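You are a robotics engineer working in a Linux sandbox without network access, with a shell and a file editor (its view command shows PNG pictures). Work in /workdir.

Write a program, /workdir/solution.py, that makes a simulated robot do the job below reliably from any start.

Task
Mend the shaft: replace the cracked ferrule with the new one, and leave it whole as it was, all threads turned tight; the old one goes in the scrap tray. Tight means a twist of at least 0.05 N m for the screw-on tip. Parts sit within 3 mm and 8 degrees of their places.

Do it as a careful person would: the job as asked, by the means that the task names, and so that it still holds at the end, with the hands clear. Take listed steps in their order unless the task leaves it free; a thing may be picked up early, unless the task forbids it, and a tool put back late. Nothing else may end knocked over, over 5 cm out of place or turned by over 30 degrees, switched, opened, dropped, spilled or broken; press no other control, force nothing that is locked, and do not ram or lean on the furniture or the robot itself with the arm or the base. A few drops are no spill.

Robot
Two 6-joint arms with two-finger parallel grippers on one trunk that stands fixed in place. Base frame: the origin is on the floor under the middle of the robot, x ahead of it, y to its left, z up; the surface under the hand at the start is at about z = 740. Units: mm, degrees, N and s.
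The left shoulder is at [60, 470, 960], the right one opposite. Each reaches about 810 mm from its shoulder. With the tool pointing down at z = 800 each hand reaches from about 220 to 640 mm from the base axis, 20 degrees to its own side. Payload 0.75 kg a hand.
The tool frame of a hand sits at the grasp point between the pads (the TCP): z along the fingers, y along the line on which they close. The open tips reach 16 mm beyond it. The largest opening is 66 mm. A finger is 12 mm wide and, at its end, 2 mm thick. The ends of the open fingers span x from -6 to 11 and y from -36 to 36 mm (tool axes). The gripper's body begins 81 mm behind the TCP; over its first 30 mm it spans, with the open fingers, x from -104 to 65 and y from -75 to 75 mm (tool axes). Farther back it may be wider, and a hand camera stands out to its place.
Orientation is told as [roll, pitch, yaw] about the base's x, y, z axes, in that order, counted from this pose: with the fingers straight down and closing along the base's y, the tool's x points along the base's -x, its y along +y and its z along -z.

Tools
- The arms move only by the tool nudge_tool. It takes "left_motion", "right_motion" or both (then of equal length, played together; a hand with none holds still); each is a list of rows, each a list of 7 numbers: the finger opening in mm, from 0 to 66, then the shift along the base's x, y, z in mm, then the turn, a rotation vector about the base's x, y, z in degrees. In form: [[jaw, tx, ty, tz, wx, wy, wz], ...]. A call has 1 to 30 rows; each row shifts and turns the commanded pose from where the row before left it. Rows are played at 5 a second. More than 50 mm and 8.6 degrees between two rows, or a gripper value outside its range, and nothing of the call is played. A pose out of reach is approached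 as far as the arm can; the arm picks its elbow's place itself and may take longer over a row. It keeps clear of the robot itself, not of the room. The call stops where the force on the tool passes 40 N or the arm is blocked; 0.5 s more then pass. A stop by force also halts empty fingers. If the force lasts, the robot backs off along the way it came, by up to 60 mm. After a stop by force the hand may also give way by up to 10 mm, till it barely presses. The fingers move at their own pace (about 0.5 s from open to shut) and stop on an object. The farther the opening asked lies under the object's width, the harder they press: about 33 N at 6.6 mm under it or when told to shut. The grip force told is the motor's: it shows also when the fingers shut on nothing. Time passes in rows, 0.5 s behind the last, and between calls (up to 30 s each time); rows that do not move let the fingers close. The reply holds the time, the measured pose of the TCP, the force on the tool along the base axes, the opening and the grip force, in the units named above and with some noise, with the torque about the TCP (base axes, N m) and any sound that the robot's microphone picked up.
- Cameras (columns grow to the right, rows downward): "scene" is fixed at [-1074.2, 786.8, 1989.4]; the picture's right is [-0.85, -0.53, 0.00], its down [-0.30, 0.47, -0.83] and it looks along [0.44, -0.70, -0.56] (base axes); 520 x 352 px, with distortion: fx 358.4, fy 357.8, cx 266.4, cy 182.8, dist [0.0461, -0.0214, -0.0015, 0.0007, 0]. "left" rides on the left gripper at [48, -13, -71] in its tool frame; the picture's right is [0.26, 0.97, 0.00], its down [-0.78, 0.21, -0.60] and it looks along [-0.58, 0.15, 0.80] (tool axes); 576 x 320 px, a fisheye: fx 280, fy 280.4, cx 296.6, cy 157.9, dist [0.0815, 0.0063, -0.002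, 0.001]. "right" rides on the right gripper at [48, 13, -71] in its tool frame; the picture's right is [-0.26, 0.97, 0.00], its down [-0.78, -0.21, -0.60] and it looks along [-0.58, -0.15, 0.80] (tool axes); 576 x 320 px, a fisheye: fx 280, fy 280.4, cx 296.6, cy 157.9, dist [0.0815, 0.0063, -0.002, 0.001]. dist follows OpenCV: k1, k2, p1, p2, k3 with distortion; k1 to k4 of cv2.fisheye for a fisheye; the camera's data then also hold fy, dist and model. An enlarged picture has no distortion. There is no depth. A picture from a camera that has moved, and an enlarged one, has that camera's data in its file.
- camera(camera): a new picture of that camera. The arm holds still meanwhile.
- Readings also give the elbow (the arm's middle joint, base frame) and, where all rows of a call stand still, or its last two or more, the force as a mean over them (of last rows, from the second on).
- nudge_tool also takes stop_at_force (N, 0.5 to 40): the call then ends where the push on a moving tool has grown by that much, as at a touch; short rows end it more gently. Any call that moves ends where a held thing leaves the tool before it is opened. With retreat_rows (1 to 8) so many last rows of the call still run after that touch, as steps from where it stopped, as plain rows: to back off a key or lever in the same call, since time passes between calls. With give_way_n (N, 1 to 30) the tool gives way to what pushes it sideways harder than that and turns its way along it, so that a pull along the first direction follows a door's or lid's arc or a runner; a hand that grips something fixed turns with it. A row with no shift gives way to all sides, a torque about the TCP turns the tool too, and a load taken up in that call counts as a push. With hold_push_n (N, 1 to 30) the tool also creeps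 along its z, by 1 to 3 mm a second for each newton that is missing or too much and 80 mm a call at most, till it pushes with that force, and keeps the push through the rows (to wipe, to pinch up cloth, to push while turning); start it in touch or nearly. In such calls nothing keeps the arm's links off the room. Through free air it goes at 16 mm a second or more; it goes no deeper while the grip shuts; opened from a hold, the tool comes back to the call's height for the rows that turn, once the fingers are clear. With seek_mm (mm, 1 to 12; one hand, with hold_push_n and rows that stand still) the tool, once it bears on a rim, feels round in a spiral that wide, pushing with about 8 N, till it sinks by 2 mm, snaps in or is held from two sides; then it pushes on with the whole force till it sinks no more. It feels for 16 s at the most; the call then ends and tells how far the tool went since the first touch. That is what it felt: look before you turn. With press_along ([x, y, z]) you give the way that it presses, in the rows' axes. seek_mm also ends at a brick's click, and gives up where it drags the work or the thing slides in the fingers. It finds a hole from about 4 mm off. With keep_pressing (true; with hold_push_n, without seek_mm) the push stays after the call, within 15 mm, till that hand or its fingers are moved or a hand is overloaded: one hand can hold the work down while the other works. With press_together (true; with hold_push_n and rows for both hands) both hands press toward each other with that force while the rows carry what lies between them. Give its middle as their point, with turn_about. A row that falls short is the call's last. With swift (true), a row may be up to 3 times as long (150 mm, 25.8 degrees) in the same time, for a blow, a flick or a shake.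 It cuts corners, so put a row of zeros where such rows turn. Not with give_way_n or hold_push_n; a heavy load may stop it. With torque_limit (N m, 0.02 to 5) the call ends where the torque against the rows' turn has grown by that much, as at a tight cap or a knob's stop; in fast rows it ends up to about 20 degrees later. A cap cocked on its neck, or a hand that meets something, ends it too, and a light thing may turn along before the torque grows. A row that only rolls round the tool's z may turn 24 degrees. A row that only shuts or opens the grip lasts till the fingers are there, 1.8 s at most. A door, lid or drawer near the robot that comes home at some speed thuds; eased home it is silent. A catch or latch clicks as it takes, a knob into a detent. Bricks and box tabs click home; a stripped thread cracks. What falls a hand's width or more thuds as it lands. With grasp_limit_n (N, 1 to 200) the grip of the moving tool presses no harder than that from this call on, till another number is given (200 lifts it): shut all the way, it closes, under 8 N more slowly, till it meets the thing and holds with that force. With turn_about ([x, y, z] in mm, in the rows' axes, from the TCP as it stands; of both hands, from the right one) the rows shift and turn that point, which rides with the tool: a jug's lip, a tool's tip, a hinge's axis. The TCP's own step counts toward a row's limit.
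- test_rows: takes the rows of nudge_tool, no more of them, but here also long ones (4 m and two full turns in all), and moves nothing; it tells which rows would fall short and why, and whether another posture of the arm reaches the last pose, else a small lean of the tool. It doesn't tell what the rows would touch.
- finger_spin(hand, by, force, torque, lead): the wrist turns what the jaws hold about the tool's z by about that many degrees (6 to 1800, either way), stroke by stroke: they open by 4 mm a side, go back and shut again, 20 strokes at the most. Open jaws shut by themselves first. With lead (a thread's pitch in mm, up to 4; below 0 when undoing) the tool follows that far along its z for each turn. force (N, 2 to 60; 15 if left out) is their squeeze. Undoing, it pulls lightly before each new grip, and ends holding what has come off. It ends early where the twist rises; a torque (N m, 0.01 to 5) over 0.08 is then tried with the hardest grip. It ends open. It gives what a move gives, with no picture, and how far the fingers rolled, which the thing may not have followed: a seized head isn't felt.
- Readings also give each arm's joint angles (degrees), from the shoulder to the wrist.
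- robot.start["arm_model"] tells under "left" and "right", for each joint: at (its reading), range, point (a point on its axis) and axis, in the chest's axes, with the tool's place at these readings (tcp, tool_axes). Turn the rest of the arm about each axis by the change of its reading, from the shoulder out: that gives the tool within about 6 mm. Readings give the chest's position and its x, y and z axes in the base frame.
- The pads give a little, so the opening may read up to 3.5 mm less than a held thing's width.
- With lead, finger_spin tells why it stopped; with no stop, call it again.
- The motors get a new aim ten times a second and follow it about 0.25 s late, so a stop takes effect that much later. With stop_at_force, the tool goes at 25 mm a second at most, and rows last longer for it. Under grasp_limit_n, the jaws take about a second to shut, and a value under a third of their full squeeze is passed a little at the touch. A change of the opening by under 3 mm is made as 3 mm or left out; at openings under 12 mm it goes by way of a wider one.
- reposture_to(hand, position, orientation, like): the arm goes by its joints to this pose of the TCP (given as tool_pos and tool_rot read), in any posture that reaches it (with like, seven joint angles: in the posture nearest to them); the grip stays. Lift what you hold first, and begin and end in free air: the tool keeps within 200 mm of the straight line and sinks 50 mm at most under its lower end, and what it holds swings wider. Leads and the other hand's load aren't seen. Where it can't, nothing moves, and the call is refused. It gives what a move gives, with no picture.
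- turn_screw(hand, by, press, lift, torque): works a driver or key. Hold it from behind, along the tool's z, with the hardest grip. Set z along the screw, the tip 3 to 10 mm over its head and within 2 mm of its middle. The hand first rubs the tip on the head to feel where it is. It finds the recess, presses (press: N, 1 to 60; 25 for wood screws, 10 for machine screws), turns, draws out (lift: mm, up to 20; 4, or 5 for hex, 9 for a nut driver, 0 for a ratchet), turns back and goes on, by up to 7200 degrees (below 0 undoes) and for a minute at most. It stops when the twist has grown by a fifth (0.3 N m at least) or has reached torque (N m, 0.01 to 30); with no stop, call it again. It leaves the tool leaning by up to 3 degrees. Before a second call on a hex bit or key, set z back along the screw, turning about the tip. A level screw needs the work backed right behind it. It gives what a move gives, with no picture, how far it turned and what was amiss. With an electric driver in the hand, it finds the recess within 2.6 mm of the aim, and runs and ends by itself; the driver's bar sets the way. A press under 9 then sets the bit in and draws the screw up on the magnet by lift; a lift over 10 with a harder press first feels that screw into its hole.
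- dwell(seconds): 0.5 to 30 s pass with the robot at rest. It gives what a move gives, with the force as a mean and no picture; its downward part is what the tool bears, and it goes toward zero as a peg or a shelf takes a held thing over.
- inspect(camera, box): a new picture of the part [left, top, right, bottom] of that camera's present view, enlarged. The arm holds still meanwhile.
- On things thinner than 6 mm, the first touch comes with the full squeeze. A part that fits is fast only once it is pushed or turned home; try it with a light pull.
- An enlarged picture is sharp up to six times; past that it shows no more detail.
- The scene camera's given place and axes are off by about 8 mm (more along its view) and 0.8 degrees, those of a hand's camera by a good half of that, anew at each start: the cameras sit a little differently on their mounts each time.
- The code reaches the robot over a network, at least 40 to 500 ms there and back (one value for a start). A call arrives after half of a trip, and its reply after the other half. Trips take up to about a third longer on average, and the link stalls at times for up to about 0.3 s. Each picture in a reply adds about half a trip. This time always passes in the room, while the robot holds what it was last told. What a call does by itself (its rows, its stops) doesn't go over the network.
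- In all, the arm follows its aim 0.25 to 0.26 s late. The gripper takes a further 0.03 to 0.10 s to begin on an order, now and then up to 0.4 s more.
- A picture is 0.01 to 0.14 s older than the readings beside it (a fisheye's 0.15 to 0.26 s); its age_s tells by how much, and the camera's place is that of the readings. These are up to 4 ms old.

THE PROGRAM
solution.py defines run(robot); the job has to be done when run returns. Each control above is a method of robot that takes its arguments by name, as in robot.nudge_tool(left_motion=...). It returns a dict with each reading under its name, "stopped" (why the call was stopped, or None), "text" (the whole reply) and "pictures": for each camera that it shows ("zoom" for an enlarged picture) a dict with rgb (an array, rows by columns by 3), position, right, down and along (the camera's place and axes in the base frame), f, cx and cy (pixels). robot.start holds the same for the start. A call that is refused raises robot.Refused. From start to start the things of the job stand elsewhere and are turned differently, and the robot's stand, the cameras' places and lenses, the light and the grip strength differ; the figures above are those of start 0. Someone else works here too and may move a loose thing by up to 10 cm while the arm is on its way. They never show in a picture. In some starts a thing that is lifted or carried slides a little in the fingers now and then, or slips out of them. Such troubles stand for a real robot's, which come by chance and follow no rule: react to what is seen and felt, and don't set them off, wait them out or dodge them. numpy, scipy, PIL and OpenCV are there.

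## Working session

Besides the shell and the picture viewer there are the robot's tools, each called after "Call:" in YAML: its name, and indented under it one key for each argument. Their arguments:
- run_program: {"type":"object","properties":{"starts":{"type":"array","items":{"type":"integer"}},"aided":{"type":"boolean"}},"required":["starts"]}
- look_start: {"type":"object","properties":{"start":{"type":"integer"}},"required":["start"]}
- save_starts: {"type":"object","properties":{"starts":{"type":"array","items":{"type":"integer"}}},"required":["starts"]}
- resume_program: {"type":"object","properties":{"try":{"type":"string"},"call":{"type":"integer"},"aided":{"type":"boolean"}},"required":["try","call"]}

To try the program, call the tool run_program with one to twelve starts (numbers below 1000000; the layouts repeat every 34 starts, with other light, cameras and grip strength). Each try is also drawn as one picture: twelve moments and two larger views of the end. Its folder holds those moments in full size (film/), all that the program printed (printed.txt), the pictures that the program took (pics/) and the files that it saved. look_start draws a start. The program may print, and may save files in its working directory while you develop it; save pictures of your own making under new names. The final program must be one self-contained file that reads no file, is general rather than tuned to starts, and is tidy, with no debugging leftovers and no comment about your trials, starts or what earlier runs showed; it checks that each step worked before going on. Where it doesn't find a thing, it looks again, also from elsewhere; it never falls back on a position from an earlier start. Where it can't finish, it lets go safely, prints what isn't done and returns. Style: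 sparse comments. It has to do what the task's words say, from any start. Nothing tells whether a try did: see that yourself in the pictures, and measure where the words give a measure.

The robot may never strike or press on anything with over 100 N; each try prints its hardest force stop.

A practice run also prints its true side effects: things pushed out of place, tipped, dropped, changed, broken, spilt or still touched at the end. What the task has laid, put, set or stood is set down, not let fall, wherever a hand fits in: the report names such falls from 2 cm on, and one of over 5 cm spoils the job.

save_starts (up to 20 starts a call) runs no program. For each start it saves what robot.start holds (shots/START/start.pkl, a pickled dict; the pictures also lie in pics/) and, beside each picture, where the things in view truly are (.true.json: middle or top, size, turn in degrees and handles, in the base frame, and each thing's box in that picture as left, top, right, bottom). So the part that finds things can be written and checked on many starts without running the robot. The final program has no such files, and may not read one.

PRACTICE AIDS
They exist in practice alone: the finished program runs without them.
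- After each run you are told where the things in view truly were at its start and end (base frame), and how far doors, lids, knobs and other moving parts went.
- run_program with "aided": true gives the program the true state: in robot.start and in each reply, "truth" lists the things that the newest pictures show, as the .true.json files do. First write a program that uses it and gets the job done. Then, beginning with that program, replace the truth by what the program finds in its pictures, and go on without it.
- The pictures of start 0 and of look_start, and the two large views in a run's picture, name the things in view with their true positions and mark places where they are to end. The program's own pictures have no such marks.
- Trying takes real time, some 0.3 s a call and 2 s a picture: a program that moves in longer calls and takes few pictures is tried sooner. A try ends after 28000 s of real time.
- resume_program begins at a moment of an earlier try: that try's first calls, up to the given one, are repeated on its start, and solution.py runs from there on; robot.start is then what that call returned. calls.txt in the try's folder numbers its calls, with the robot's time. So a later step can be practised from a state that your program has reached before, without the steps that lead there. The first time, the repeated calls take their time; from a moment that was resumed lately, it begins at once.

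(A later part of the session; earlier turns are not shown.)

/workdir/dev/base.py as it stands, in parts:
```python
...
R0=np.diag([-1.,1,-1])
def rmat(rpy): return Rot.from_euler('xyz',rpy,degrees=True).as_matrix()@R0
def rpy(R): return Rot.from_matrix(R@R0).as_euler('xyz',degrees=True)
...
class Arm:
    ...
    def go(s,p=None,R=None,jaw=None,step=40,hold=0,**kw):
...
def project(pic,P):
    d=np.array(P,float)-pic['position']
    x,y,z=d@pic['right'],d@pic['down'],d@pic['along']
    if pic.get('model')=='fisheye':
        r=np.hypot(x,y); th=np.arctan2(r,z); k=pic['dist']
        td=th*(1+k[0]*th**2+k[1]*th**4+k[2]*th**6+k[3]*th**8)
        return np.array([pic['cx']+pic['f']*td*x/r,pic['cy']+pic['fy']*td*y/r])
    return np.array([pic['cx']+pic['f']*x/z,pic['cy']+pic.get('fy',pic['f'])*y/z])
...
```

View /workdir/view/m.png

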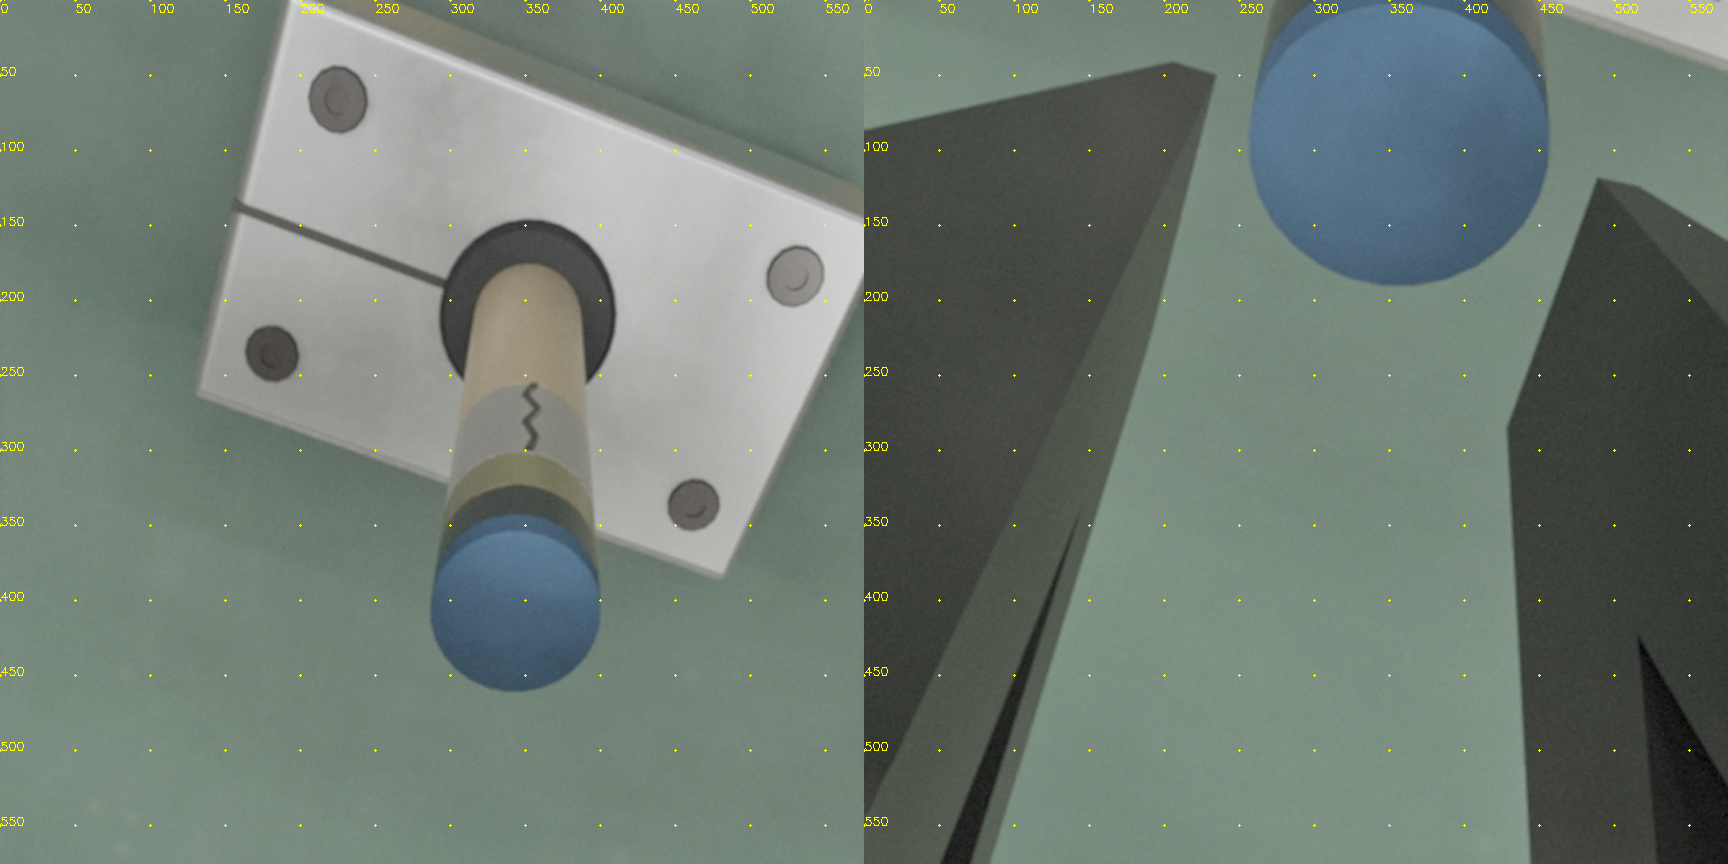

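```bash
cd /workdir; cat > dev/kin.py <<'E'
import sys; sys.path.insert(0,'dev')
from base import *
class Kin:
    def __init__(s,start,side):
        m=start['arm_model'][side]; s.idx=[0,1,3,4,5,6]
        s.at=np.array(m['at'])[s.idx]; c=np.array([0,0,960.])
        s.pt=np.array(m['point'])[s.idx]+c; s.ax=np.array(m['axis'])[s.idx]; s.ax/=np.linalg.norm(s.ax,axis=1)[:,None]
        s.p0=np.array(m['tcp'])+c; s.R0=Rot.from_matrix(np.array(m['tool_axes'])).as_matrix()
    def fk(s,q):
        R=np.eye(3); t=np.zeros(3); P=[];A=[]
        for a,p,d in zip(s.ax,s.pt,np.radians(q-s.at)):
            P.append(R@p+t);A.append(R@a)
            Q=Rot.from_rotvec(a*d).as_matrix(); t=t+R@(p-Q@p); R=R@Q
        p=R@s.p0+t; P=np.array(P);A=np.array(A)
        J=np.vstack([np.cross(A,p-P).T*np.pi/180,A.T])
        return p,R@s.R0,J,P,A
    def ik(s,p,R,q):
        q=np.array(q,float)
        for i in range(20):
            pp,RR,J,_,_=s.fk(q)
            e=np.r_[p-pp,Rot.from_matrix(R@RR.T).as_rotvec(degrees=True)]
            q+=np.clip(np.linalg.solve(J,e),-15,15)
        return q
if __name__=='__main__':
    for n in range(8):
        st=pickle.load(open(f'shots/{n}/start.pkl','rb'))
        for side in('left','right'):
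            k=Kin(st,side); p,R,J,P,A=k.fk(np.zeros(6)); c=st['pictures'][side]
            if n<2: print(side,P.round(1).tolist(),A.round(3).tolist(),p,R.round(3).tolist(),rpy(k.R0),rpy(k.R0.T),st[side+'_tool_rot'])
            Rt=rmat(st[side+'_tool_rot'])
            print(c['f'],c['cx'],c['cy'],c['dist'],Rt.T@(c['position']-st[side+'_tool_pos']),(Rt.T@c['along']).round(4).tolist(),(Rt.T@c['right']).round(4).tolist(),st['pictures']['scene']['f'])
    st=pickle.load(open('shots/6/start.pkl','rb')); k=Kin(st,'left')
    for tag,z,r,cp,cR in pickle.load(open('runs/005_start6/log.pkl','rb'))[:12]:
        q=np.array(r['left_joint angles'])[k.idx]; p,R,*_=k.fk(q)
        print(q,p-r['left_tool_pos'],rpy(R)-r['left_tool_rot'],'meas-cmd',k.ik(np.array(r['left_tool_pos']),rmat(r['left_tool_rot']),q)-k.ik(cp,cR,q))
E
python3 dev/kin.py
```

```text
left [[60.0, 470.0, 912.0], [60.0, 470.0, 960.0], [119.5, 470.0, 1260.0], [119.5, 470.0, 1460.0], [119.5, 470.0, 1560.1], [119.4, 470.0, 1664.9]] [[0.0, 0.0, -1.0], [0.0, 1.0, 0.0], [0.0, 1.0, -0.0], [0.0, 0.0, -1.0], [0.0, 1.0, 0.0], [0.0, 0.0, -1.0]] [ 119.43  469.97 1759.89] [[1.0, 0.001, -0.02], [-0.001, 1.0, -0.0], [0.02, 0.0, 1.0]] [ 0.67 -0.56 -0.2 ] [ 0.66  0.56 -0.19] [0.7, 0.6, -0.2]
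280.0 296.6 157.9 [ 0.08  0.01 -0.    0.  ] [ 47.31 -12.98 -72.17] [-0.578, 0.1526, 0.8017] [0.256, 0.9667, 0.0005] 358.4
right [[60.0, -470.0, 911.9], [60.0, -470.0, 960.0], [119.5, -470.1, 1260.0], [119.5, -470.0, 1459.9], [119.6, -470.1, 1560.0], [119.5, -470.1, 1664.7]] [[0.0, 0.0, 1.0], [-0.0, 1.0, 0.0], [-0.0, 1.0, 0.0], [0.0, -0.0, 1.0], [-0.0, 1.0, 0.0], [-0.0, -0.0, 1.0]] [ 119.49 -470.06 1759.69] [[1.0, -0.001, -0.015], [0.001, 1.0, -0.0], [0.015, 0.0, 1.0]] [-0.79 -0.39  0.21] [-0.78  0.39  0.21] [-0.8, 0.4, 0.2]
280.0 296.6 157.9 [ 0.08  0.01 -0.    0.  ] [ 47.85  11.67 -71.14] [-0.5774, -0.1521, 0.8021] [-0.2561, 0.9667, -0.001] 358.4
left [[60.0, 470.0, 912.0], [60.0, 470.0, 960.0], [119.5, 470.0, 1260.0], [119.5, 470.0, 1460.0], [119.6, 470.0, 1560.0], [119.5, 470.0, 1664.7]] [[0.0, 0.0, -1.0], [-0.0, 1.0, 0.0], [-0.0, 1.0, 0.0], [0.0, 0.0, -1.0], [-0.0, 1.0, -0.0], [0.0, 0.0, -1.0]] [ 119.44  469.95 1759.7 ] [[1.0, 0.001, -0.016], [-0.001, 1.0, 0.0], [0.016, -0.0, 1.0]] [ 0.61 -0.43 -0.22] [ 0.61  0.43 -0.22] [0.6, 0.4, -0.2]
280.0 296.6 157.9 [ 0.08  0.01 -0.    0.  ] [ 47.46 -12.21 -71.6 ] [-0.5761, 0.1524, 0.803] [0.2568, 0.9665, 0.0009] 300.2
right [[60.0, -470.0, 911.9], [60.0, -470.0, 960.0], [119.6, -470.0, 1260.0], [119.6, -470.0, 1460.0], [119.6, -470.0, 1560.0], [119.6, -470.0, 1664.8]] [[0.0, 0.0, 1.0], [-0.0, 1.0, 0.0], [-0.0, 1.0, -0.0], [0.0, 0.0, 1.0], [0.0, 1.0, 0.0], [0.0, 0.0, 1.0]] [ 119.55 -470.02 1759.77] [[1.0, -0.001, -0.016], [0.001, 1.0, -0.0], [0.016, 0.0, 1.0]] [-0.83 -0.43  0.25] [-0.82  0.43  0.25] [-0.8, 0.4, 0.2]
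280.0 296.6 157.9 [ 0.08  0.01 -0.    0.  ] [ 47.25  12.27 -71.15] [-0.5766, -0.153, 0.8025] [-0.2542, 0.9672, 0.0017] 300.2
280.0 296.6 157.9 [ 0.08  0.01 -0.    0.  ] [ 46.75 -12.68 -70.75] [-0.5752, 0.1544, 0.8033] [0.258, 0.9662, -0.001] 236.2
280.0 296.6 157.9 [ 0.08  0.01 -0.    0.  ] [ 47.68  12.14 -71.1 ] [-0.5767, -0.1525, 0.8026] [-0.2552, 0.967, 0.0003] 236.2
280.0 296.6 157.9 [ 0.08  0.01 -0.    0.  ] [ 47.88 -11.92 -71.51] [-0.5775, 0.1511, 0.8023] [0.2542, 0.9672, 0.0006] 242.6
280.0 296.6 157.9 [ 0.08  0.01 -0.    0.  ] [ 47.4   13.07 -71.3 ] [-0.5773, -0.1542, 0.8017] [-0.2566, 0.9665, 0.0011] 242.6
280.0 296.6 157.9 [ 0.08  0.01 -0.    0.  ] [ 48.55 -12.45 -71.56] [-0.5773, 0.152, 0.8024] [0.2551, 0.9669, 0.0003] 271.4
280.0 296.6 157.9 [ 0.08  0.01 -0.    0.  ] [ 48.34  13.49 -70.91] [-0.5776, -0.1536, 0.8017] [-0.2565, 0.9666, 0.0003] 271.4
280.0 296.6 157.9 [ 0.08  0.01 -0.    0.  ] [ 47.2  -12.74 -71.42] [-0.577, 0.1542, 0.8021] [0.2569, 0.9665, -0.0009] 282.5
280.0 296.6 157.9 [ 0.08  0.01 -0.    0.  ] [ 46.98  11.68 -70.96] [-0.5767, -0.1511, 0.8029] [-0.2557, 0.9667, -0.0017] 282.5
280.0 296.6 157.9 [ 0.08  0.01 -0.    0.  ] [ 47.43 -12.13 -71.54] [-0.577, 0.1525, 0.8024] [0.2548, 0.967, -0.0005] 379.7
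280.0 296.6 157.9 [ 0.08  0.01 -0.    0.  ] [ 47.45  12.37 -71.35] [-0.5773, -0.1521, 0.8023] [-0.2565, 0.9666, -0.0013] 379.7
280.0 296.6 157.9 [ 0.08  0.01 -0.    0.  ] [ 47.4  -12.63 -71.53] [-0.5761, 0.1536, 0.8028] [0.257, 0.9664, -0.0004] 307.7
280.0 296.6 157.9 [ 0.08  0.01 -0.    0.  ] [ 48.05  11.78 -70.93] [-0.5769, -0.1515, 0.8027] [-0.2544, 0.9672, -0.0003] 307.7
[44.8 34.8 63.8  0.  81.8 44.9] [ 0.01  0.42 -0.45] [-0.01 -1.24  0.05] meas-cmd [ 0.09 -0.29  0.87 -0.07 -0.22  0.19]
[44.8 35.8 66.9  0.  77.1 44.9] [0.18 0.25 0.18] [-0.03 -1.27  0.06] meas-cmd [ 0.09 -0.55  0.47 -0.07 -0.13  0.2 ]
[44.6 36.2 66.9  0.5 77.3 -0.6] [ 0.37  0.27 -0.02] [ 0.01 -1.33  0.07] meas-cmd [-0.12 -0.17  0.47  0.5   0.11 -0.32]
[ 44.5  36.7  66.    1.1  78.6 -45.7] [0.13 0.12 0.03] [ 0.02 -1.28  0.02] meas-cmd [-0.26  0.34 -0.45  1.15  1.38 -0.41]
[44.5 36.7 66.4  0.8 77.4 -1.1] [-0.07 -0.34  0.02] [ 0.01 -1.34 -0.05] meas-cmd [-0.3   0.32 -0.01  0.79  0.2  -0.76]
[44.7 36.7 67.  -0.1 76.8 44.5] [-0.22 -0.19 -0.75] [ 0.03 -1.24  0.02] meas-cmd [-0.08  0.25  0.56 -0.15 -0.38 -0.26]
[44.3 37.  65.6  0.  77.5 44. ] [-0.33 -0.5   0.46] [-0.02 -1.25  0.05] meas-cmd [ 0.11 -0.69  1.6  -0.07 -0.84 -0.19]
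[44.4 37.  66.9  0.  76.9 44.2] [-0.32  0.15 -0.35] [ 0.07 -1.25  0.04] meas-cmd [-0.38  0.63  0.39 -0.02 -0.31 -0.58]
[44.3 36.3 68.8  0.  76.1 44. ] [-0.01 -0.28  0.17] [-0.06 -1.36 -0.06] meas-cmd [ 0.15  1.19  0.17 -0.03 -0.09 -0.05]
[44.5 36.2 67.7  0.  76.6 44.3] [-0.15 -0.21  0.21] [-0.04 -1.27  0.05] meas-cmd [-0.27 -0.17  1.3  -0.09 -0.63 -0.46]
[44.6 36.2 66.6  0.  77.9 44.4] [ 0.17 -0.3   0.52] [-0.1  -1.33 -0.06] meas-cmd [-0.15  0.23  1.12 -0.09 -0.57 -0.25]
[44.6 36.2 66.9  0.  76.9 44.4] [ 0.25 -0.06  0.17] [ 0.01 -1.33  0.05] meas-cmd [-0.16 -0.2   0.55 -0.   -0.34 -0.36]
```

```bash
cd /workdir; sed -i "s/s.R0=Rot.from_matrix(np.array(m\['tool_axes'\]))/s.R0=Rot.from_matrix(np.array(m['tool_axes']).T)/" dev/kin.py; cat > dev/geo.py <<'E'
import sys; sys.path.insert(0,'dev')
from base import *
from scipy.optimize import least_squares
from scipy.ndimage import map_coordinates
log=pickle.load(open('runs/005_start6/log.pkl','rb'))[:12]
S=np.array([428,105,0.])
def readpose(z):
    R=Rot.from_matrix(np.array([z['right'],z['down'],z['along']]).T).as_matrix(); return R,z['position']-S
def pose(z,x):
    R,c=readpose(z); return Rot.from_rotvec(x[3:6],degrees=True).as_matrix()@R,c+x[:3]
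def proj(z,x,P):
    R,c=pose(z,x); d=(P-c)@R; return d[:,:2]/d[:,2:]*z['f']+[z['cx'],z['cy']]
z=log[1][1]
def res(x):
    a,b,h=x[6:9]
    P=np.array([[-a,-b,h],[-a,b,h],[a,-b,h],[a,b,h]])
    r=(proj(z,x,P)-[[225,66],[530,184],[181,236],[462,337]]).ravel()
    t=np.linspace(0,6.283,200); c=lambda zz: proj(z,x,np.c_[6.5*np.cos(t),6.5*np.sin(t),0*t+zz])
    e=c(860)
    return np.r_[r,e[:,0].min()-287,e[:,0].max()-400,e[:,1].max()-461,e[:,1].min()-352,c(820)[:,1].min()-256,c(840)[:,1].min()-302,c(848)[:,1].min()-323]
o=least_squares(res,[0,0,0,0,0,0,17,27,770]); print(o.x,o.fun)
names=['a','b','hs','rs','A','B','hb','rr','hr','rp','rw','ztop','zblue','zw']
g0=np.array([*o.x[6:9],3.5,o.x[6]+8,o.x[7]+8,o.x[8]-1,11,o.x[8]+1,6.5,6.5,860,856,820])
def curves(z,x,g):
    a,b,hs,rs,A,B,hb,rr,hr,rp,rw,zt,zb,zw=g; R,c=pose(z,x); az=np.arctan2(c[1],c[0]); out=[]
    def arc(cx,cy,h,r,t0,t1,n): t=az+np.radians(np.linspace(t0,t1,n)); return np.c_[cx+r*np.cos(t),cy+r*np.sin(t),0*t+h]
    for i in(-1,1):
        for j in(-1,1): out.append(arc(i*a,j*b,hs,rs,0,345,24))
    out.append(arc(0,0,hr,rr,-115,115,40))
    out.append(arc(0,0,860,rp,90,270,40))
    for h in(820,840,848,zb): out.append(arc(0,0,h,rp,-65,65,20))
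    out.append(arc(0,0,zw-46,rw,-65,65,20))
    al=np.arccos(rp/np.hypot(c[0],c[1]))
    for s in(-1,1):
        d=np.array([np.cos(az+s*al),np.sin(az+s*al)])
        out.append(np.linspace([*(d*rp),821],[*(d*rp),858],20)); out.append(np.linspace([*(d*rw),777],[*(d*rp),819],20))
    C=[[A,B,hb],[A,-B,hb],[-A,-B,hb],[-A,B,hb]]
    for i in range(4):
        out.append(np.linspace(C[i],C[(i+1)%4],32)[1:-1])
    return out
def search(z,x,g,rng):
    im=cv2.GaussianBlur(z['rgb'].astype(np.float32),(0,0),1.0); U=[];N=[];W=[]
    cs=curves(z,x,g); R,c=pose(z,x)
    for k,P in enumerate(cs):
        u=proj(z,x,P); t=np.gradient(u,axis=0); n=np.c_[-t[:,1],t[:,0]]; n/=np.linalg.norm(n,axis=1)[:,None]
        s=np.arange(-rng,rng+.1,.25); q=u[:,None]+s[None,:,None]*n[:,None]
        pr=np.stack([map_coordinates(im[...,ch],[q[...,1],q[...,0]],order=3,mode='nearest',prefilter=False) for ch in range(3)],-1)
        m=np.linalg.norm(np.gradient(pr,axis=1),axis=2)*4; i=m.argmax(1)
        w=(m.max(1)>2)&(i>0)&(i<len(s)-1)&(u.min(1)>3)&(u.max(1)<572)
        if k>=len(cs)-4:
            mid=P.mean(0); 
            if (c-mid)[:2]@mid[:2]>0: w&=False
        U.append(u+s[i][:,None]*n);N.append(n);W.append(w)
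    return np.vstack(U),np.vstack(N),np.concatenate(W)
def r1(z,x,g,m): return ((proj(z,x,np.vstack(curves(z,x,g)))-m[0])*m[1]).sum(1)*m[2]
x=o.x[:6]; g=g0
for rng in(10,6,3,3):
    m=search(z,x,g,rng); oo=least_squares(lambda v:np.r_[r1(z,v[:6],v[6:],m),(v[6:]-g0)*.3],np.r_[x,g],loss='cauchy',f_scale=rng/4); x,g=oo.x[:6],oo.x[6:]
print(x,dict(zip(names,g.round(2).tolist())))
X=[]
for tag,z,*_ in log:
    for rng in(25,15,8,4):
        m=search(z,x,g,rng); x=least_squares(lambda v:r1(z,v,g,m),x,loss='cauchy',f_scale=rng/6).x
    X.append(x)
X=np.array(X)
for it in range(3):
    M=[search(l[1],x,g,3) for l,x in zip(log,X)]
    oo=least_squares(lambda v:np.concatenate([r1(l[1],v[6*i:6*i+6],v[72:],M[i]) for i,l in enumerate(log)]+[(v[72:]-g0)*.01]),np.r_[X.ravel(),g],loss='cauchy',f_scale=.5,max_nfev=10); X=oo.x[:72].reshape(-1,6); g=oo.x[72:]
    print(dict(zip(names,g.round(2).tolist())),np.median(abs(oo.fun[oo.fun!=0])))
ims=[]
for l,x in zip(log,X):
    print(x,l[2]['left_joint angles']); im=l[1]['rgb'][...,::-1].copy()
    for u in proj(l[1],x,np.vstack(curves(l[1],x,g))): cv2.circle(im,tuple((u*16).astype(int)),12,(0,0,255),-1,16,4)
    ims.append(im)
cv2.imwrite('view/m.png',np.hstack(ims[1:4]))
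E
time python3 dev/geo.py
```

```text
[  4.62  -2.82  -1.09  -3.37   0.74   3.68  15.63  30.22 761.38] [ 0.13  0.05 -0.23 -0.12 -0.12 -0.11  0.23  0.19  0.3  -0.3   0.03  2.58  1.86 -1.76 -2.72]
[-3.94 -5.55  7.64 -2.81 -1.26  3.69] {'a': 16.08, 'b': 30.97, 'hs': 766.56, 'rs': 3.72, 'A': 25.37, 'B': 39.43, 'hb': 765.65, 'rr': 11.76, 'hr': 766.45, 'rp': 7.08, 'rw': 7.09, 'ztop': 860.0, 'zblue': 855.25, 'zw': 815.27}
{'a': 15.97, 'b': 30.81, 'hs': 766.02, 'rs': 3.7, 'A': 25.17, 'B': 39.21, 'hb': 765.15, 'rr': 11.7, 'hr': 766.04, 'rp': 7.01, 'rw': 7.03, 'ztop': 860.0, 'zblue': 855.38, 'zw': 814.83} 0.24296968497341798
{'a': 15.98, 'b': 30.81, 'hs': 765.99, 'rs': 3.7, 'A': 25.17, 'B': 39.22, 'hb': 765.12, 'rr': 11.7, 'hr': 765.99, 'rp': 7.01, 'rw': 7.04, 'ztop': 860.0, 'zblue': 855.4, 'zw': 814.79} 0.24871995625984633
{'a': 15.97, 'b': 30.81, 'hs': 765.91, 'rs': 3.7, 'A': 25.17, 'B': 39.22, 'hb': 765.04, 'rr': 11.69, 'hr': 765.92, 'rp': 7.01, 'rw': 7.03, 'ztop': 860.0, 'zblue': 855.41, 'zw': 814.73} 0.2486038526515221
[-3.02 -4.82  8.14 -2.92 -0.79  3.55] [44.8, 34.8, 0.0, 63.8, 0.0, 81.8, 44.9]
[-2.48 -5.09  6.2  -2.9  -0.94  3.69] [44.8, 35.8, 0.0, 66.9, 0.0, 77.1, 44.9]
[-1.19 -7.36  6.09 -2.64  0.54  3.72] [44.6, 36.2, 0.0, 66.9, 0.5, 77.3, -0.6]
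[ -2.32 -15.57  10.92   0.31   1.06   3.18] [44.5, 36.7, 0.0, 66.0, 1.1, 78.6, -45.7]
[-5.86 -4.39  4.2  -3.38 -0.79  3.66] [44.5, 36.7, 0.0, 66.4, 0.8, 77.4, -1.1]
[-2.67 -4.95  5.81 -2.88 -1.02  3.74] [44.7, 36.7, 0.0, 67.0, -0.1, 76.8, 44.5]
[-2.06 -4.76  6.03 -2.89 -0.88  3.71] [44.3, 37.0, 0.0, 65.6, 0.0, 77.5, 44.0]
[-2.09 -4.93  6.26 -2.94 -1.05  3.72] [44.4, 37.0, 0.0, 66.9, 0.0, 76.9, 44.2]
[-3.02 -3.95  5.3  -2.94 -1.15  3.76] [44.3, 36.3, 0.0, 68.8, 0.0, 76.1, 44.0]
[-2.69 -4.36  5.65 -2.89 -1.02  3.73] [44.5, 36.2, 0.0, 67.7, 0.0, 76.6, 44.3]
[-2.9  -4.51  6.08 -2.89 -1.    3.69] [44.6, 36.2, 0.0, 66.6, 0.0, 77.9, 44.4]
[-2.44 -4.89  5.97 -2.91 -0.95  3.7 ] [44.6, 36.2, 0.0, 66.9, 0.0, 76.9, 44.4]
real	0m21.479s
user	0m26.313s
sys	0m0.272s
```

View /workdir/view/m.png

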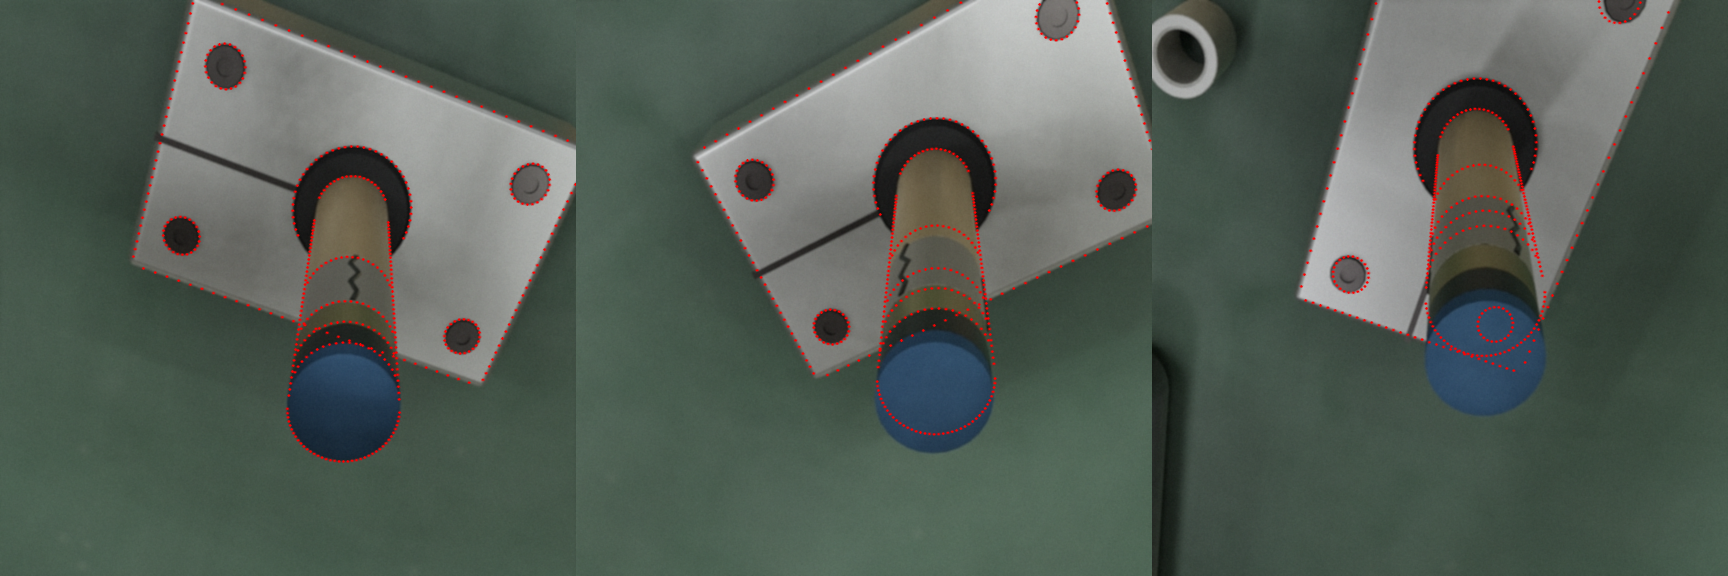

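```bash
cd /workdir; cat >> dev/base.py <<'E'
def fk(side,q):
    sg=1 if side=='left' else -1
    R=np.eye(3); p=np.array([60,470*sg,960.]); P=[];A=[]
    for a,off,ang in zip([(0,0,-sg),(0,1,0),(0,1,0),(0,0,-sg),(0,1,0),(0,0,-sg)],[(0,0,0),(59.55,0,300),(0,0,200),(0,0,100),(0,0,104.7),(0,0,95)],q):
        P.append(p);A.append(R@a); R=R@Rot.from_rotvec(np.array(a)*ang,degrees=True).as_matrix(); p=p+R@off
    P=np.array(P);A=np.array(A)
    return p,R,np.vstack([np.cross(A,p-P).T*np.pi/180,A.T])
def ik(side,p,R,q):
    q=np.array(q,float)
    for i in range(12):
        pp,RR,J=fk(side,q); e=np.r_[p-pp,Rot.from_matrix(R@RR.T).as_rotvec(degrees=True)]
        if abs(e).max()<1e-4: break
        q+=np.clip(np.linalg.solve(J,e),-15,15)
    return q
IDX=[0,1,3,4,5,6]
def qmeas(a): return ik(a.side,a.p,a.R,np.array(a.last[a.side+'_joint angles'])[IDX])
def play(a,qs,**kw):
    rows=[]
    for q in qs:
        p,R,_=fk(a.side,q); rows.append([float(v) for v in [a.jaw,*(p-a.cp),*Rot.from_matrix(R@a.cR.T).as_rotvec(degrees=True)]]); a.cp,a.cR=p,R
    a.last=a.r.nudge_tool(**{a.side+'_motion':rows},**kw)
def camof(a):
    st=a.r.start; pic=dict(st['pictures'][a.side]); p0=np.array(st[a.side+'_tool_pos']); M=a.R@rmat(st[a.side+'_tool_rot']).T
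    pic['position']=a.p+M@(pic['position']-p0)
    for k in('right','down','along'): pic[k]=M@pic[k]
    return pic
LOG=[]
def shot(tag,a,box):
    z=a.r.inspect(camera=a.side,box=box)['pictures']['zoom']; z['box']=box
    LOG.append((tag,z,{k:v for k,v in a.last.items() if k not in('pictures','text')},a.cp,a.cR,a.side))
def at(tag,a,P,w):
    u,v=project(camof(a),P); u=np.clip(u,w/2,576-w/2); v=np.clip(v,w/2,320-w/2)
    shot(tag,a,[int(u-w/2),int(v-w/2),int(u+w/2),int(v+w/2)])
E
cat dev/base.py > solution.py; cat >> solution.py <<'E'
def run(robot):
    S=[t for t in robot.start['truth'] if t['name']=='cracked ferrule'][0]['centre']; S=np.array([S[0],S[1],0.])
    side='left' if S[1]>0 else 'right'; sg=1 if S[1]>0 else -1
    a=Arm(robot,side)
    a.go(S+[0,0,930],rmat([0,0,0]),hold=2)
    for dx,z,o in[(0,900,[0,0,0]),(0,900,[0,0,-40*sg]),(0,900,[0,0,-80*sg]),(0,900,[0,0,40*sg]),(0,900,[0,0,80*sg]),(-25,880,[0,-20,0]),(-40,870,[0,-25,-45*sg]),(0,868,[0,0,0])]:
        a.go(S+[dx,0,z],rmat(o),hold=2); at('blk',a,S+[0,0,805],170)
    a.go(S+[0,0,900],rmat([0,0,0]))
    a.go(S+[-30,120*sg,860],hold=2)
    for j in(66,40,20):
        a.go(jaw=j,hold=3); at('fing',a,a.p,{66:260,40:190,20:150}[j]); print(a.last[side+'_finger_gap'])
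    a.go(S+[0,0,910],hold=2)
    q0=ik(side,a.cp,a.cR,qmeas(a)); print('q0',q0)
    d=np.array([1,-1,1,1,-1,1])*.4; q=q0.copy()
    for s in [1]*6+[-1]*10+[1]*4:
        q=q+s*d; play(a,[q]); print('ramp',(q-q0)[0],qmeas(a)-q)
    rng=np.random.default_rng(0)
    A=np.array([.6,1.6,1.8,1.6,1.6,.8])
    for mode in range(3):
      for i in range(4):
        q=q0+rng.normal(size=6)*[.7,.5,.7,1.5,1.5,1.5]
        if mode==0: seq=[(-1)**k*(1-k/12) for k in range(13)]
        if mode==1: seq=[(-1)**k*(1-k/6) for k in range(7) for _ in(0,1)]
        if mode==2: seq=[(-1)**k*(1-k/13) for k in range(14) for _ in(0,1)]
        play(a,[q]+[q+s*A*[1,1,-1,1,1,1] for s in seq]); print('dith',mode,qmeas(a)-q,a.p-a.cp,a.last['time_s'])
    p=a.p; a.last=robot.dwell(seconds=3); print(a.p-p)
    pickle.dump(LOG,open('log.pkl','wb'))
E
```

```text
(no output)
```

Call:
run_program:
  starts: [7,9]
  aided: true

```text
start 7: the program ran to its end; ended at 104 s after 59 calls; force stops 0; side effects: none; picture: runs/006_start7/film.png
truly, at the start (base frame, mm): screw-on tip middle [428.0, 155.0, 854.0], turned -90.0 degrees; cracked ferrule middle [428.0, 155.0, 830.0], turned -90.0 degrees; scrap top [483.0, -3.0, 744.0], turned -108.0 degrees; scrap tray middle [483.0, -3.0, 752.0], turned -108.0 degrees; tip parts board middle [462.0, 321.0, 747.0], turned -77.0 degrees
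truly, at the end (base frame, mm): screw-on tip middle [428.0, 155.0, 854.0], turned -90.0 degrees; cracked ferrule middle [428.0, 155.0, 830.0], turned -90.0 degrees; scrap top [483.0, -3.0, 744.0], turned -108.0 degrees; tip parts board middle [462.0, 321.0, 747.0], turned -77.0 degrees; scrap tray middle [483.0, -3.0, 752.0], turned -108.0 degrees; ferrule leaflet middle [661.0, 262.0, 873.0], turned -90.0 degrees; green tip tin middle [388.0, 550.0, 749.0], turned -90.0 degrees
truly, parts that move: card box right side turns from 90 (shut) to 0 (open) degrees: 0 at the start, 0 to 0 on the way, 0 at the end; card box right front ear turns from 90 (shut) to 0 (open) degrees: -0 at the start, -0 to -0 on the way, -0 at the end; card box right back ear turns from 90 (shut) to 0 (open) degrees: 0 at the start, 0 to 0 on the way, 0 at the end; card box right lid wing turns from 90 (shut) to 0 (open) degrees: 0 at the start, 0 to 0 on the way, 0 at the end
4.2 277.5 855.1] [0.1, 0.7, -0.1] F [2.5, -0.9, -0.9] [0.02, 0.04, -0.02] gap 40.0 None [] 27.6
40.0
left cmd [398. 275. 860.] [0. 0. 0.] got [393.7 277.6 855.5] [0.1, 0.9, 0.0] F [1.0, 1.0, -1.1] [0.01, -0.05, -0.01] gap 20.0 None [] 29.3
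20.0
left cmd [428. 155. 910.] [0. 0. 0.] got [424.7 158.8 909. ] [-0.1, 0.4, -0.3] F [-3.4, 1.9, -0.6] [-0.07, -0.09, 0.0] gap 20.0 None [] 31.2
q0 [40.56 28.77 77.61  0.   73.62 40.56]
ramp 0.3999999999999986 [-0.16 -0.37  1.1  -0.12 -0.16 -0.04]
ramp 0.7999999999999972 [-0.1   0.03  0.65 -0.03 -0.26 -0.13]
ramp 1.1999999999999957 [-0.14  0.35  1.13 -0.13 -0.65 -0.37]
ramp 1.5999999999999943 [-0.17  0.86  0.76 -0.09 -0.38 -0.13]
ramp 1.999999999999993 [-0.12  0.86  0.73 -0.18 -0.23 -0.18]
ramp 2.3999999999999915 [-0.3   0.91  0.77  0.18 -0.31 -0.5 ]
ramp 1.999999999999993 [ 0.13  0.44  1.22  0.13 -0.72 -0.04]
ramp 1.5999999999999943 [ 0.19  0.06  1.6   0.01 -1.06  0.28]
ramp 1.1999999999999957 [ 0.04 -0.37  1.86  0.33 -1.07 -0.04]
ramp 0.7999999999999972 [-0.02 -0.71  1.62  0.44 -0.89 -0.1 ]
ramp 0.3999999999999986 [ 0.16 -0.88  1.81  0.15 -0.99  0.19]
ramp 0.0 [ 0.03 -0.74  1.58  0.2  -0.61 -0.13]
ramp -0.3999999999999986 [-0.03 -0.85  1.87  0.36 -1.   -0.12]
ramp -0.7999999999999972 [ 0.05 -0.83  1.76  0.13 -0.93  0.15]
ramp -1.1999999999999957 [ 0.01 -0.76  1.65  0.48 -0.88  0.01]
ramp -1.5999999999999943 [ 0.15 -0.97  1.89  0.25 -1.1  -0.07]
ramp -1.1999999999999957 [-0.23 -0.51  1.39  0.14 -0.63 -0.44]
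ramp -0.7999999999999972 [-0.08 -0.12  1.08 -0.05 -0.71 -0.44]
ramp -0.3999999999999986 [-0.27  0.27  0.76  0.01 -0.46 -0.46]
ramp 0.0 [-0.13  0.66  0.71 -0.09 -0.38 -0.4 ]
dith 0 [-0.08  0.16  1.23  0.12 -0.67 -0.32] [-2.85  2.87 -7.51] 50.5
dith 0 [-0.21  0.16  1.47  0.18 -0.61 -0.42] [-3.3   4.51 -8.79] 53.9
dith 0 [-0.06  0.41  1.25  0.36 -0.71 -0.19] [-3.62  2.02 -9.85] 57.3
dith 0 [ 0.    0.1   1.12  0.1  -0.45 -0.18] [-3.39  2.48 -6.46] 60.7
dith 1 [ 0.08  0.03  0.74 -0.12 -0.22 -0.17] [-2.35  1.73 -4.01] 64.2
dith 1 [-0.13  0.25  1.01  0.18 -0.73 -0.36] [-1.75  2.12 -7.16] 67.8
dith 1 [-0.12  0.14  1.48  0.25 -0.91 -0.34] [-3.25  3.06 -8.59] 71.4
dith 1 [ 0.05  0.15  1.4  -0.16 -0.73 -0.12] [-3.46  3.22 -8.1 ] 75.0
dith 2 [-0.07 -0.07  1.52  0.13 -0.68 -0.27] [-3.87  3.6  -6.9 ] 81.4
dith 2 [-0.05 -0.12  1.63 -0.01 -0.78 -0.18] [-3.89  3.82 -7.2 ] 87.8
dith 2 [-0.07 -0.14  1.52  0.21 -0.92 -0.54] [-3.43  2.73 -6.38] 94.1
dith 2 [-0.06  0.01  1.51  0.03 -0.95 -0.33] [-3.13  3.2  -7.54] 100.5
[-0.2  0.1  0.1]

start 9: the program ran to its end; ended at 104 s after 59 calls; force stops 0; side effects: none; picture: runs/006_start9/film.png
truly, at the start (base frame, mm): new ferrule middle [441.0, -89.0, 750.0], turned 10.0 degrees; brass collar middle [378.0, -95.0, 844.0], turned -90.0 degrees; screw-on tip middle [378.0, -95.0, 854.0], turned -90.0 degrees; cracked ferrule middle [378.0, -95.0, 830.0], turned -90.0 degrees; scrap top [391.0, -253.0, 744.0], turned -105.0 degrees; tip parts board middle [270.0, -24.0, 747.0], turned -119.0 degrees; scrap tray middle [391.0, -253.0, 752.0], turned -105.0 degrees; ferrule leaflet middle [595.0, -114.0, 873.0], turned -96.0 degrees; green tip tin middle [338.0, 300.0, 749.0], turned -90.0 degrees; card box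 right side middle [351.0, 402.0, 741.0], turned to 0.0 degrees (shut 90.0, open 0.0); card box right front ear middle [261.0, 402.0, 741.0], turned to -0.0 degrees (shut 90.0, open 0.0); card box right back ear middle [439.0, 402.0, 741.0], turned to 0.0 degrees (shut 90.0, open 0.0)
truly, at the end (base frame, mm): new ferrule middle [441.0, -89.0, 750.0], turned 10.0 degrees; brass collar middle [378.0, -95.0, 844.0], turned -90.0 degrees; screw-on tip middle [378.0, -95.0, 854.0], turned -90.0 degrees; cracked ferrule middle [378.0, -95.0, 830.0], turned -90.0 degrees; scrap top [391.0, -253.0, 744.0], turned -105.0 degrees; tip parts board middle [270.0, -24.0, 747.0], turned -119.0 degrees; scrap tray middle [391.0, -253.0, 752.0], turned -105.0 degrees; ferrule leaflet middle [595.0, -114.0, 873.0], turned -96.0 degrees; green tip tin middle [338.0, 300.0, 749.0], turned -90.0 degrees; card box right side middle [351.0, 402.0, 741.0], turned to 0.0 degrees (shut 90.0, open 0.0); card box right front ear middle [261.0, 402.0, 741.0], turned to -0.0 degrees (shut 90.0, open 0.0); card box right back ear middle [439.0, 402.0, 741.0], turned to 0.0 degrees (shut 90.0, open 0.0)
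truly, parts that move: card box right side turns from 90 (shut) to 0 (open) degrees: 0 at the start, 0 to 0 on the way, 0 at the end; card box right front ear turns from 90 (shut) to 0 (open) degrees: -0 at the start, -0 to -0 on the way, -0 at the end; card box right back ear turns from 90 (shut) to 0 (open) degrees: 0 at the start, 0 to 0 on the way, 0 at the end
  854.5] [-0.4, 0.5, 0.0] F [1.2, 1.3, -1.4] [-0.01, 0.02, -0.03] gap 40.0 None [] 27.7
40.0
right cmd [ 348. -215.  860.] [0. 0. 0.] got [ 344.4 -217.4  854.7] [-0.3, 0.5, 0.0] F [1.1, 0.5, -0.1] [-0.03, 0.01, -0.02] gap 20.0 None [] 29.4
20.0
right cmd [378. -95. 910.] [0. 0. 0.] got [374.4 -97.7 907.6] [0.1, 0.0, 0.1] F [-1.0, -3.4, -0.1] [0.07, -0.04, 0.01] gap 20.0 None [] 31.3
q0 [49.7  30.21 75.17  0.   74.62 49.7 ]
ramp 0.3999999999999986 [ 0.09 -0.38  1.21 -0.27 -0.59 -0.05]
ramp 0.7999999999999972 [ 0.15  0.04  0.85 -0.47 -0.47 -0.05]
ramp 1.1999999999999957 [ 0.2   0.41  0.63 -0.6  -0.41  0.32]
ramp 1.5999999999999943 [ 0.02  0.82  0.47 -0.49 -0.38 -0.11]
ramp 1.999999999999993 [ 0.07  1.17  0.24 -0.44 -0.03  0.32]
ramp 2.3999999999999915 [ 0.14  1.17  0.19 -0.53  0.02  0.2 ]
ramp 1.999999999999993 [ 0.34  0.77  0.67 -0.06 -0.54  0.47]
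ramp 1.5999999999999943 [ 0.21  0.36  1.05  0.15 -0.67  0.5 ]
ramp 1.1999999999999957 [ 0.28 -0.03  1.09  0.04 -0.71  0.32]
ramp 0.7999999999999972 [ 0.34 -0.47  1.23  0.   -0.76  0.42]
ramp 0.3999999999999986 [ 0.24 -0.86  1.56  0.03 -1.12  0.52]
ramp 0.0 [ 0.28 -0.55  1.19 -0.07 -0.56  0.19]
ramp -0.3999999999999986 [ 0.2  -0.69  1.36 -0.03 -0.89  0.32]
ramp -0.7999999999999972 [ 0.05 -0.7   1.38  0.26 -0.88  0.3 ]
ramp -1.1999999999999957 [ 0.12 -0.8   1.41  0.16 -0.84 -0.  ]
ramp -1.5999999999999943 [ 0.17 -0.7   1.34  0.14 -0.82  0.16]
ramp -1.1999999999999957 [ 0.06 -0.26  0.89 -0.33 -0.33 -0.04]
ramp -0.7999999999999972 [ 0.08  0.16  0.59 -0.44 -0.34 -0.09]
ramp -0.3999999999999986 [ 0.1   0.45  0.47 -0.47 -0.19  0.13]
ramp 0.0 [ 0.01  0.89  0.38 -0.35 -0.11 -0.1 ]
dith 0 [ 0.1   0.49  0.85 -0.04 -0.44  0.11] [-2.65 -1.94 -8.51] 50.6
dith 0 [ 0.12  0.24  0.92  0.02 -0.56  0.12] [-2.63 -1.46 -6.74] 54.0
dith 0 [ 0.13  0.48  1.   -0.22 -0.52  0.15] [-2.64 -2.29 -9.29] 57.4
dith 0 [ 0.16  0.01  1.34 -0.19 -0.75  0.09] [-3.2  -2.66 -6.9 ] 60.7
dith 1 [ 0.11  0.22  1.22 -0.23 -0.93 -0.02] [-2.03 -2.1  -8.02] 64.3
dith 1 [ 0.22  0.12  1.5  -0.35 -0.85  0.25] [-3.52 -2.97 -8.58] 67.9
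dith 1 [ 0.16  0.17  1.09 -0.27 -0.81  0.05] [-2.15 -1.84 -6.99] 71.5
dith 1 [ 0.2  -0.06  1.34 -0.34 -0.87  0.19] [-2.7  -2.4  -6.15] 75.1
dith 2 [ 0.09  0.27  1.23 -0.04 -0.87  0.12] [-2.67 -2.18 -8.41] 81.5
dith 2 [ 0.12  0.25  1.14 -0.19 -0.59  0.05] [-2.84 -2.66 -7.87] 87.9
dith 2 [ 0.11  0.21  0.83 -0.18 -0.68 -0.05] [-1.53 -1.23 -5.92] 94.2
dith 2 [ 0.1   0.35  1.22 -0.08 -0.9   0.02] [-2.61 -2.25 -9.05] 100.6
[-0.1  0.   0.3]
```

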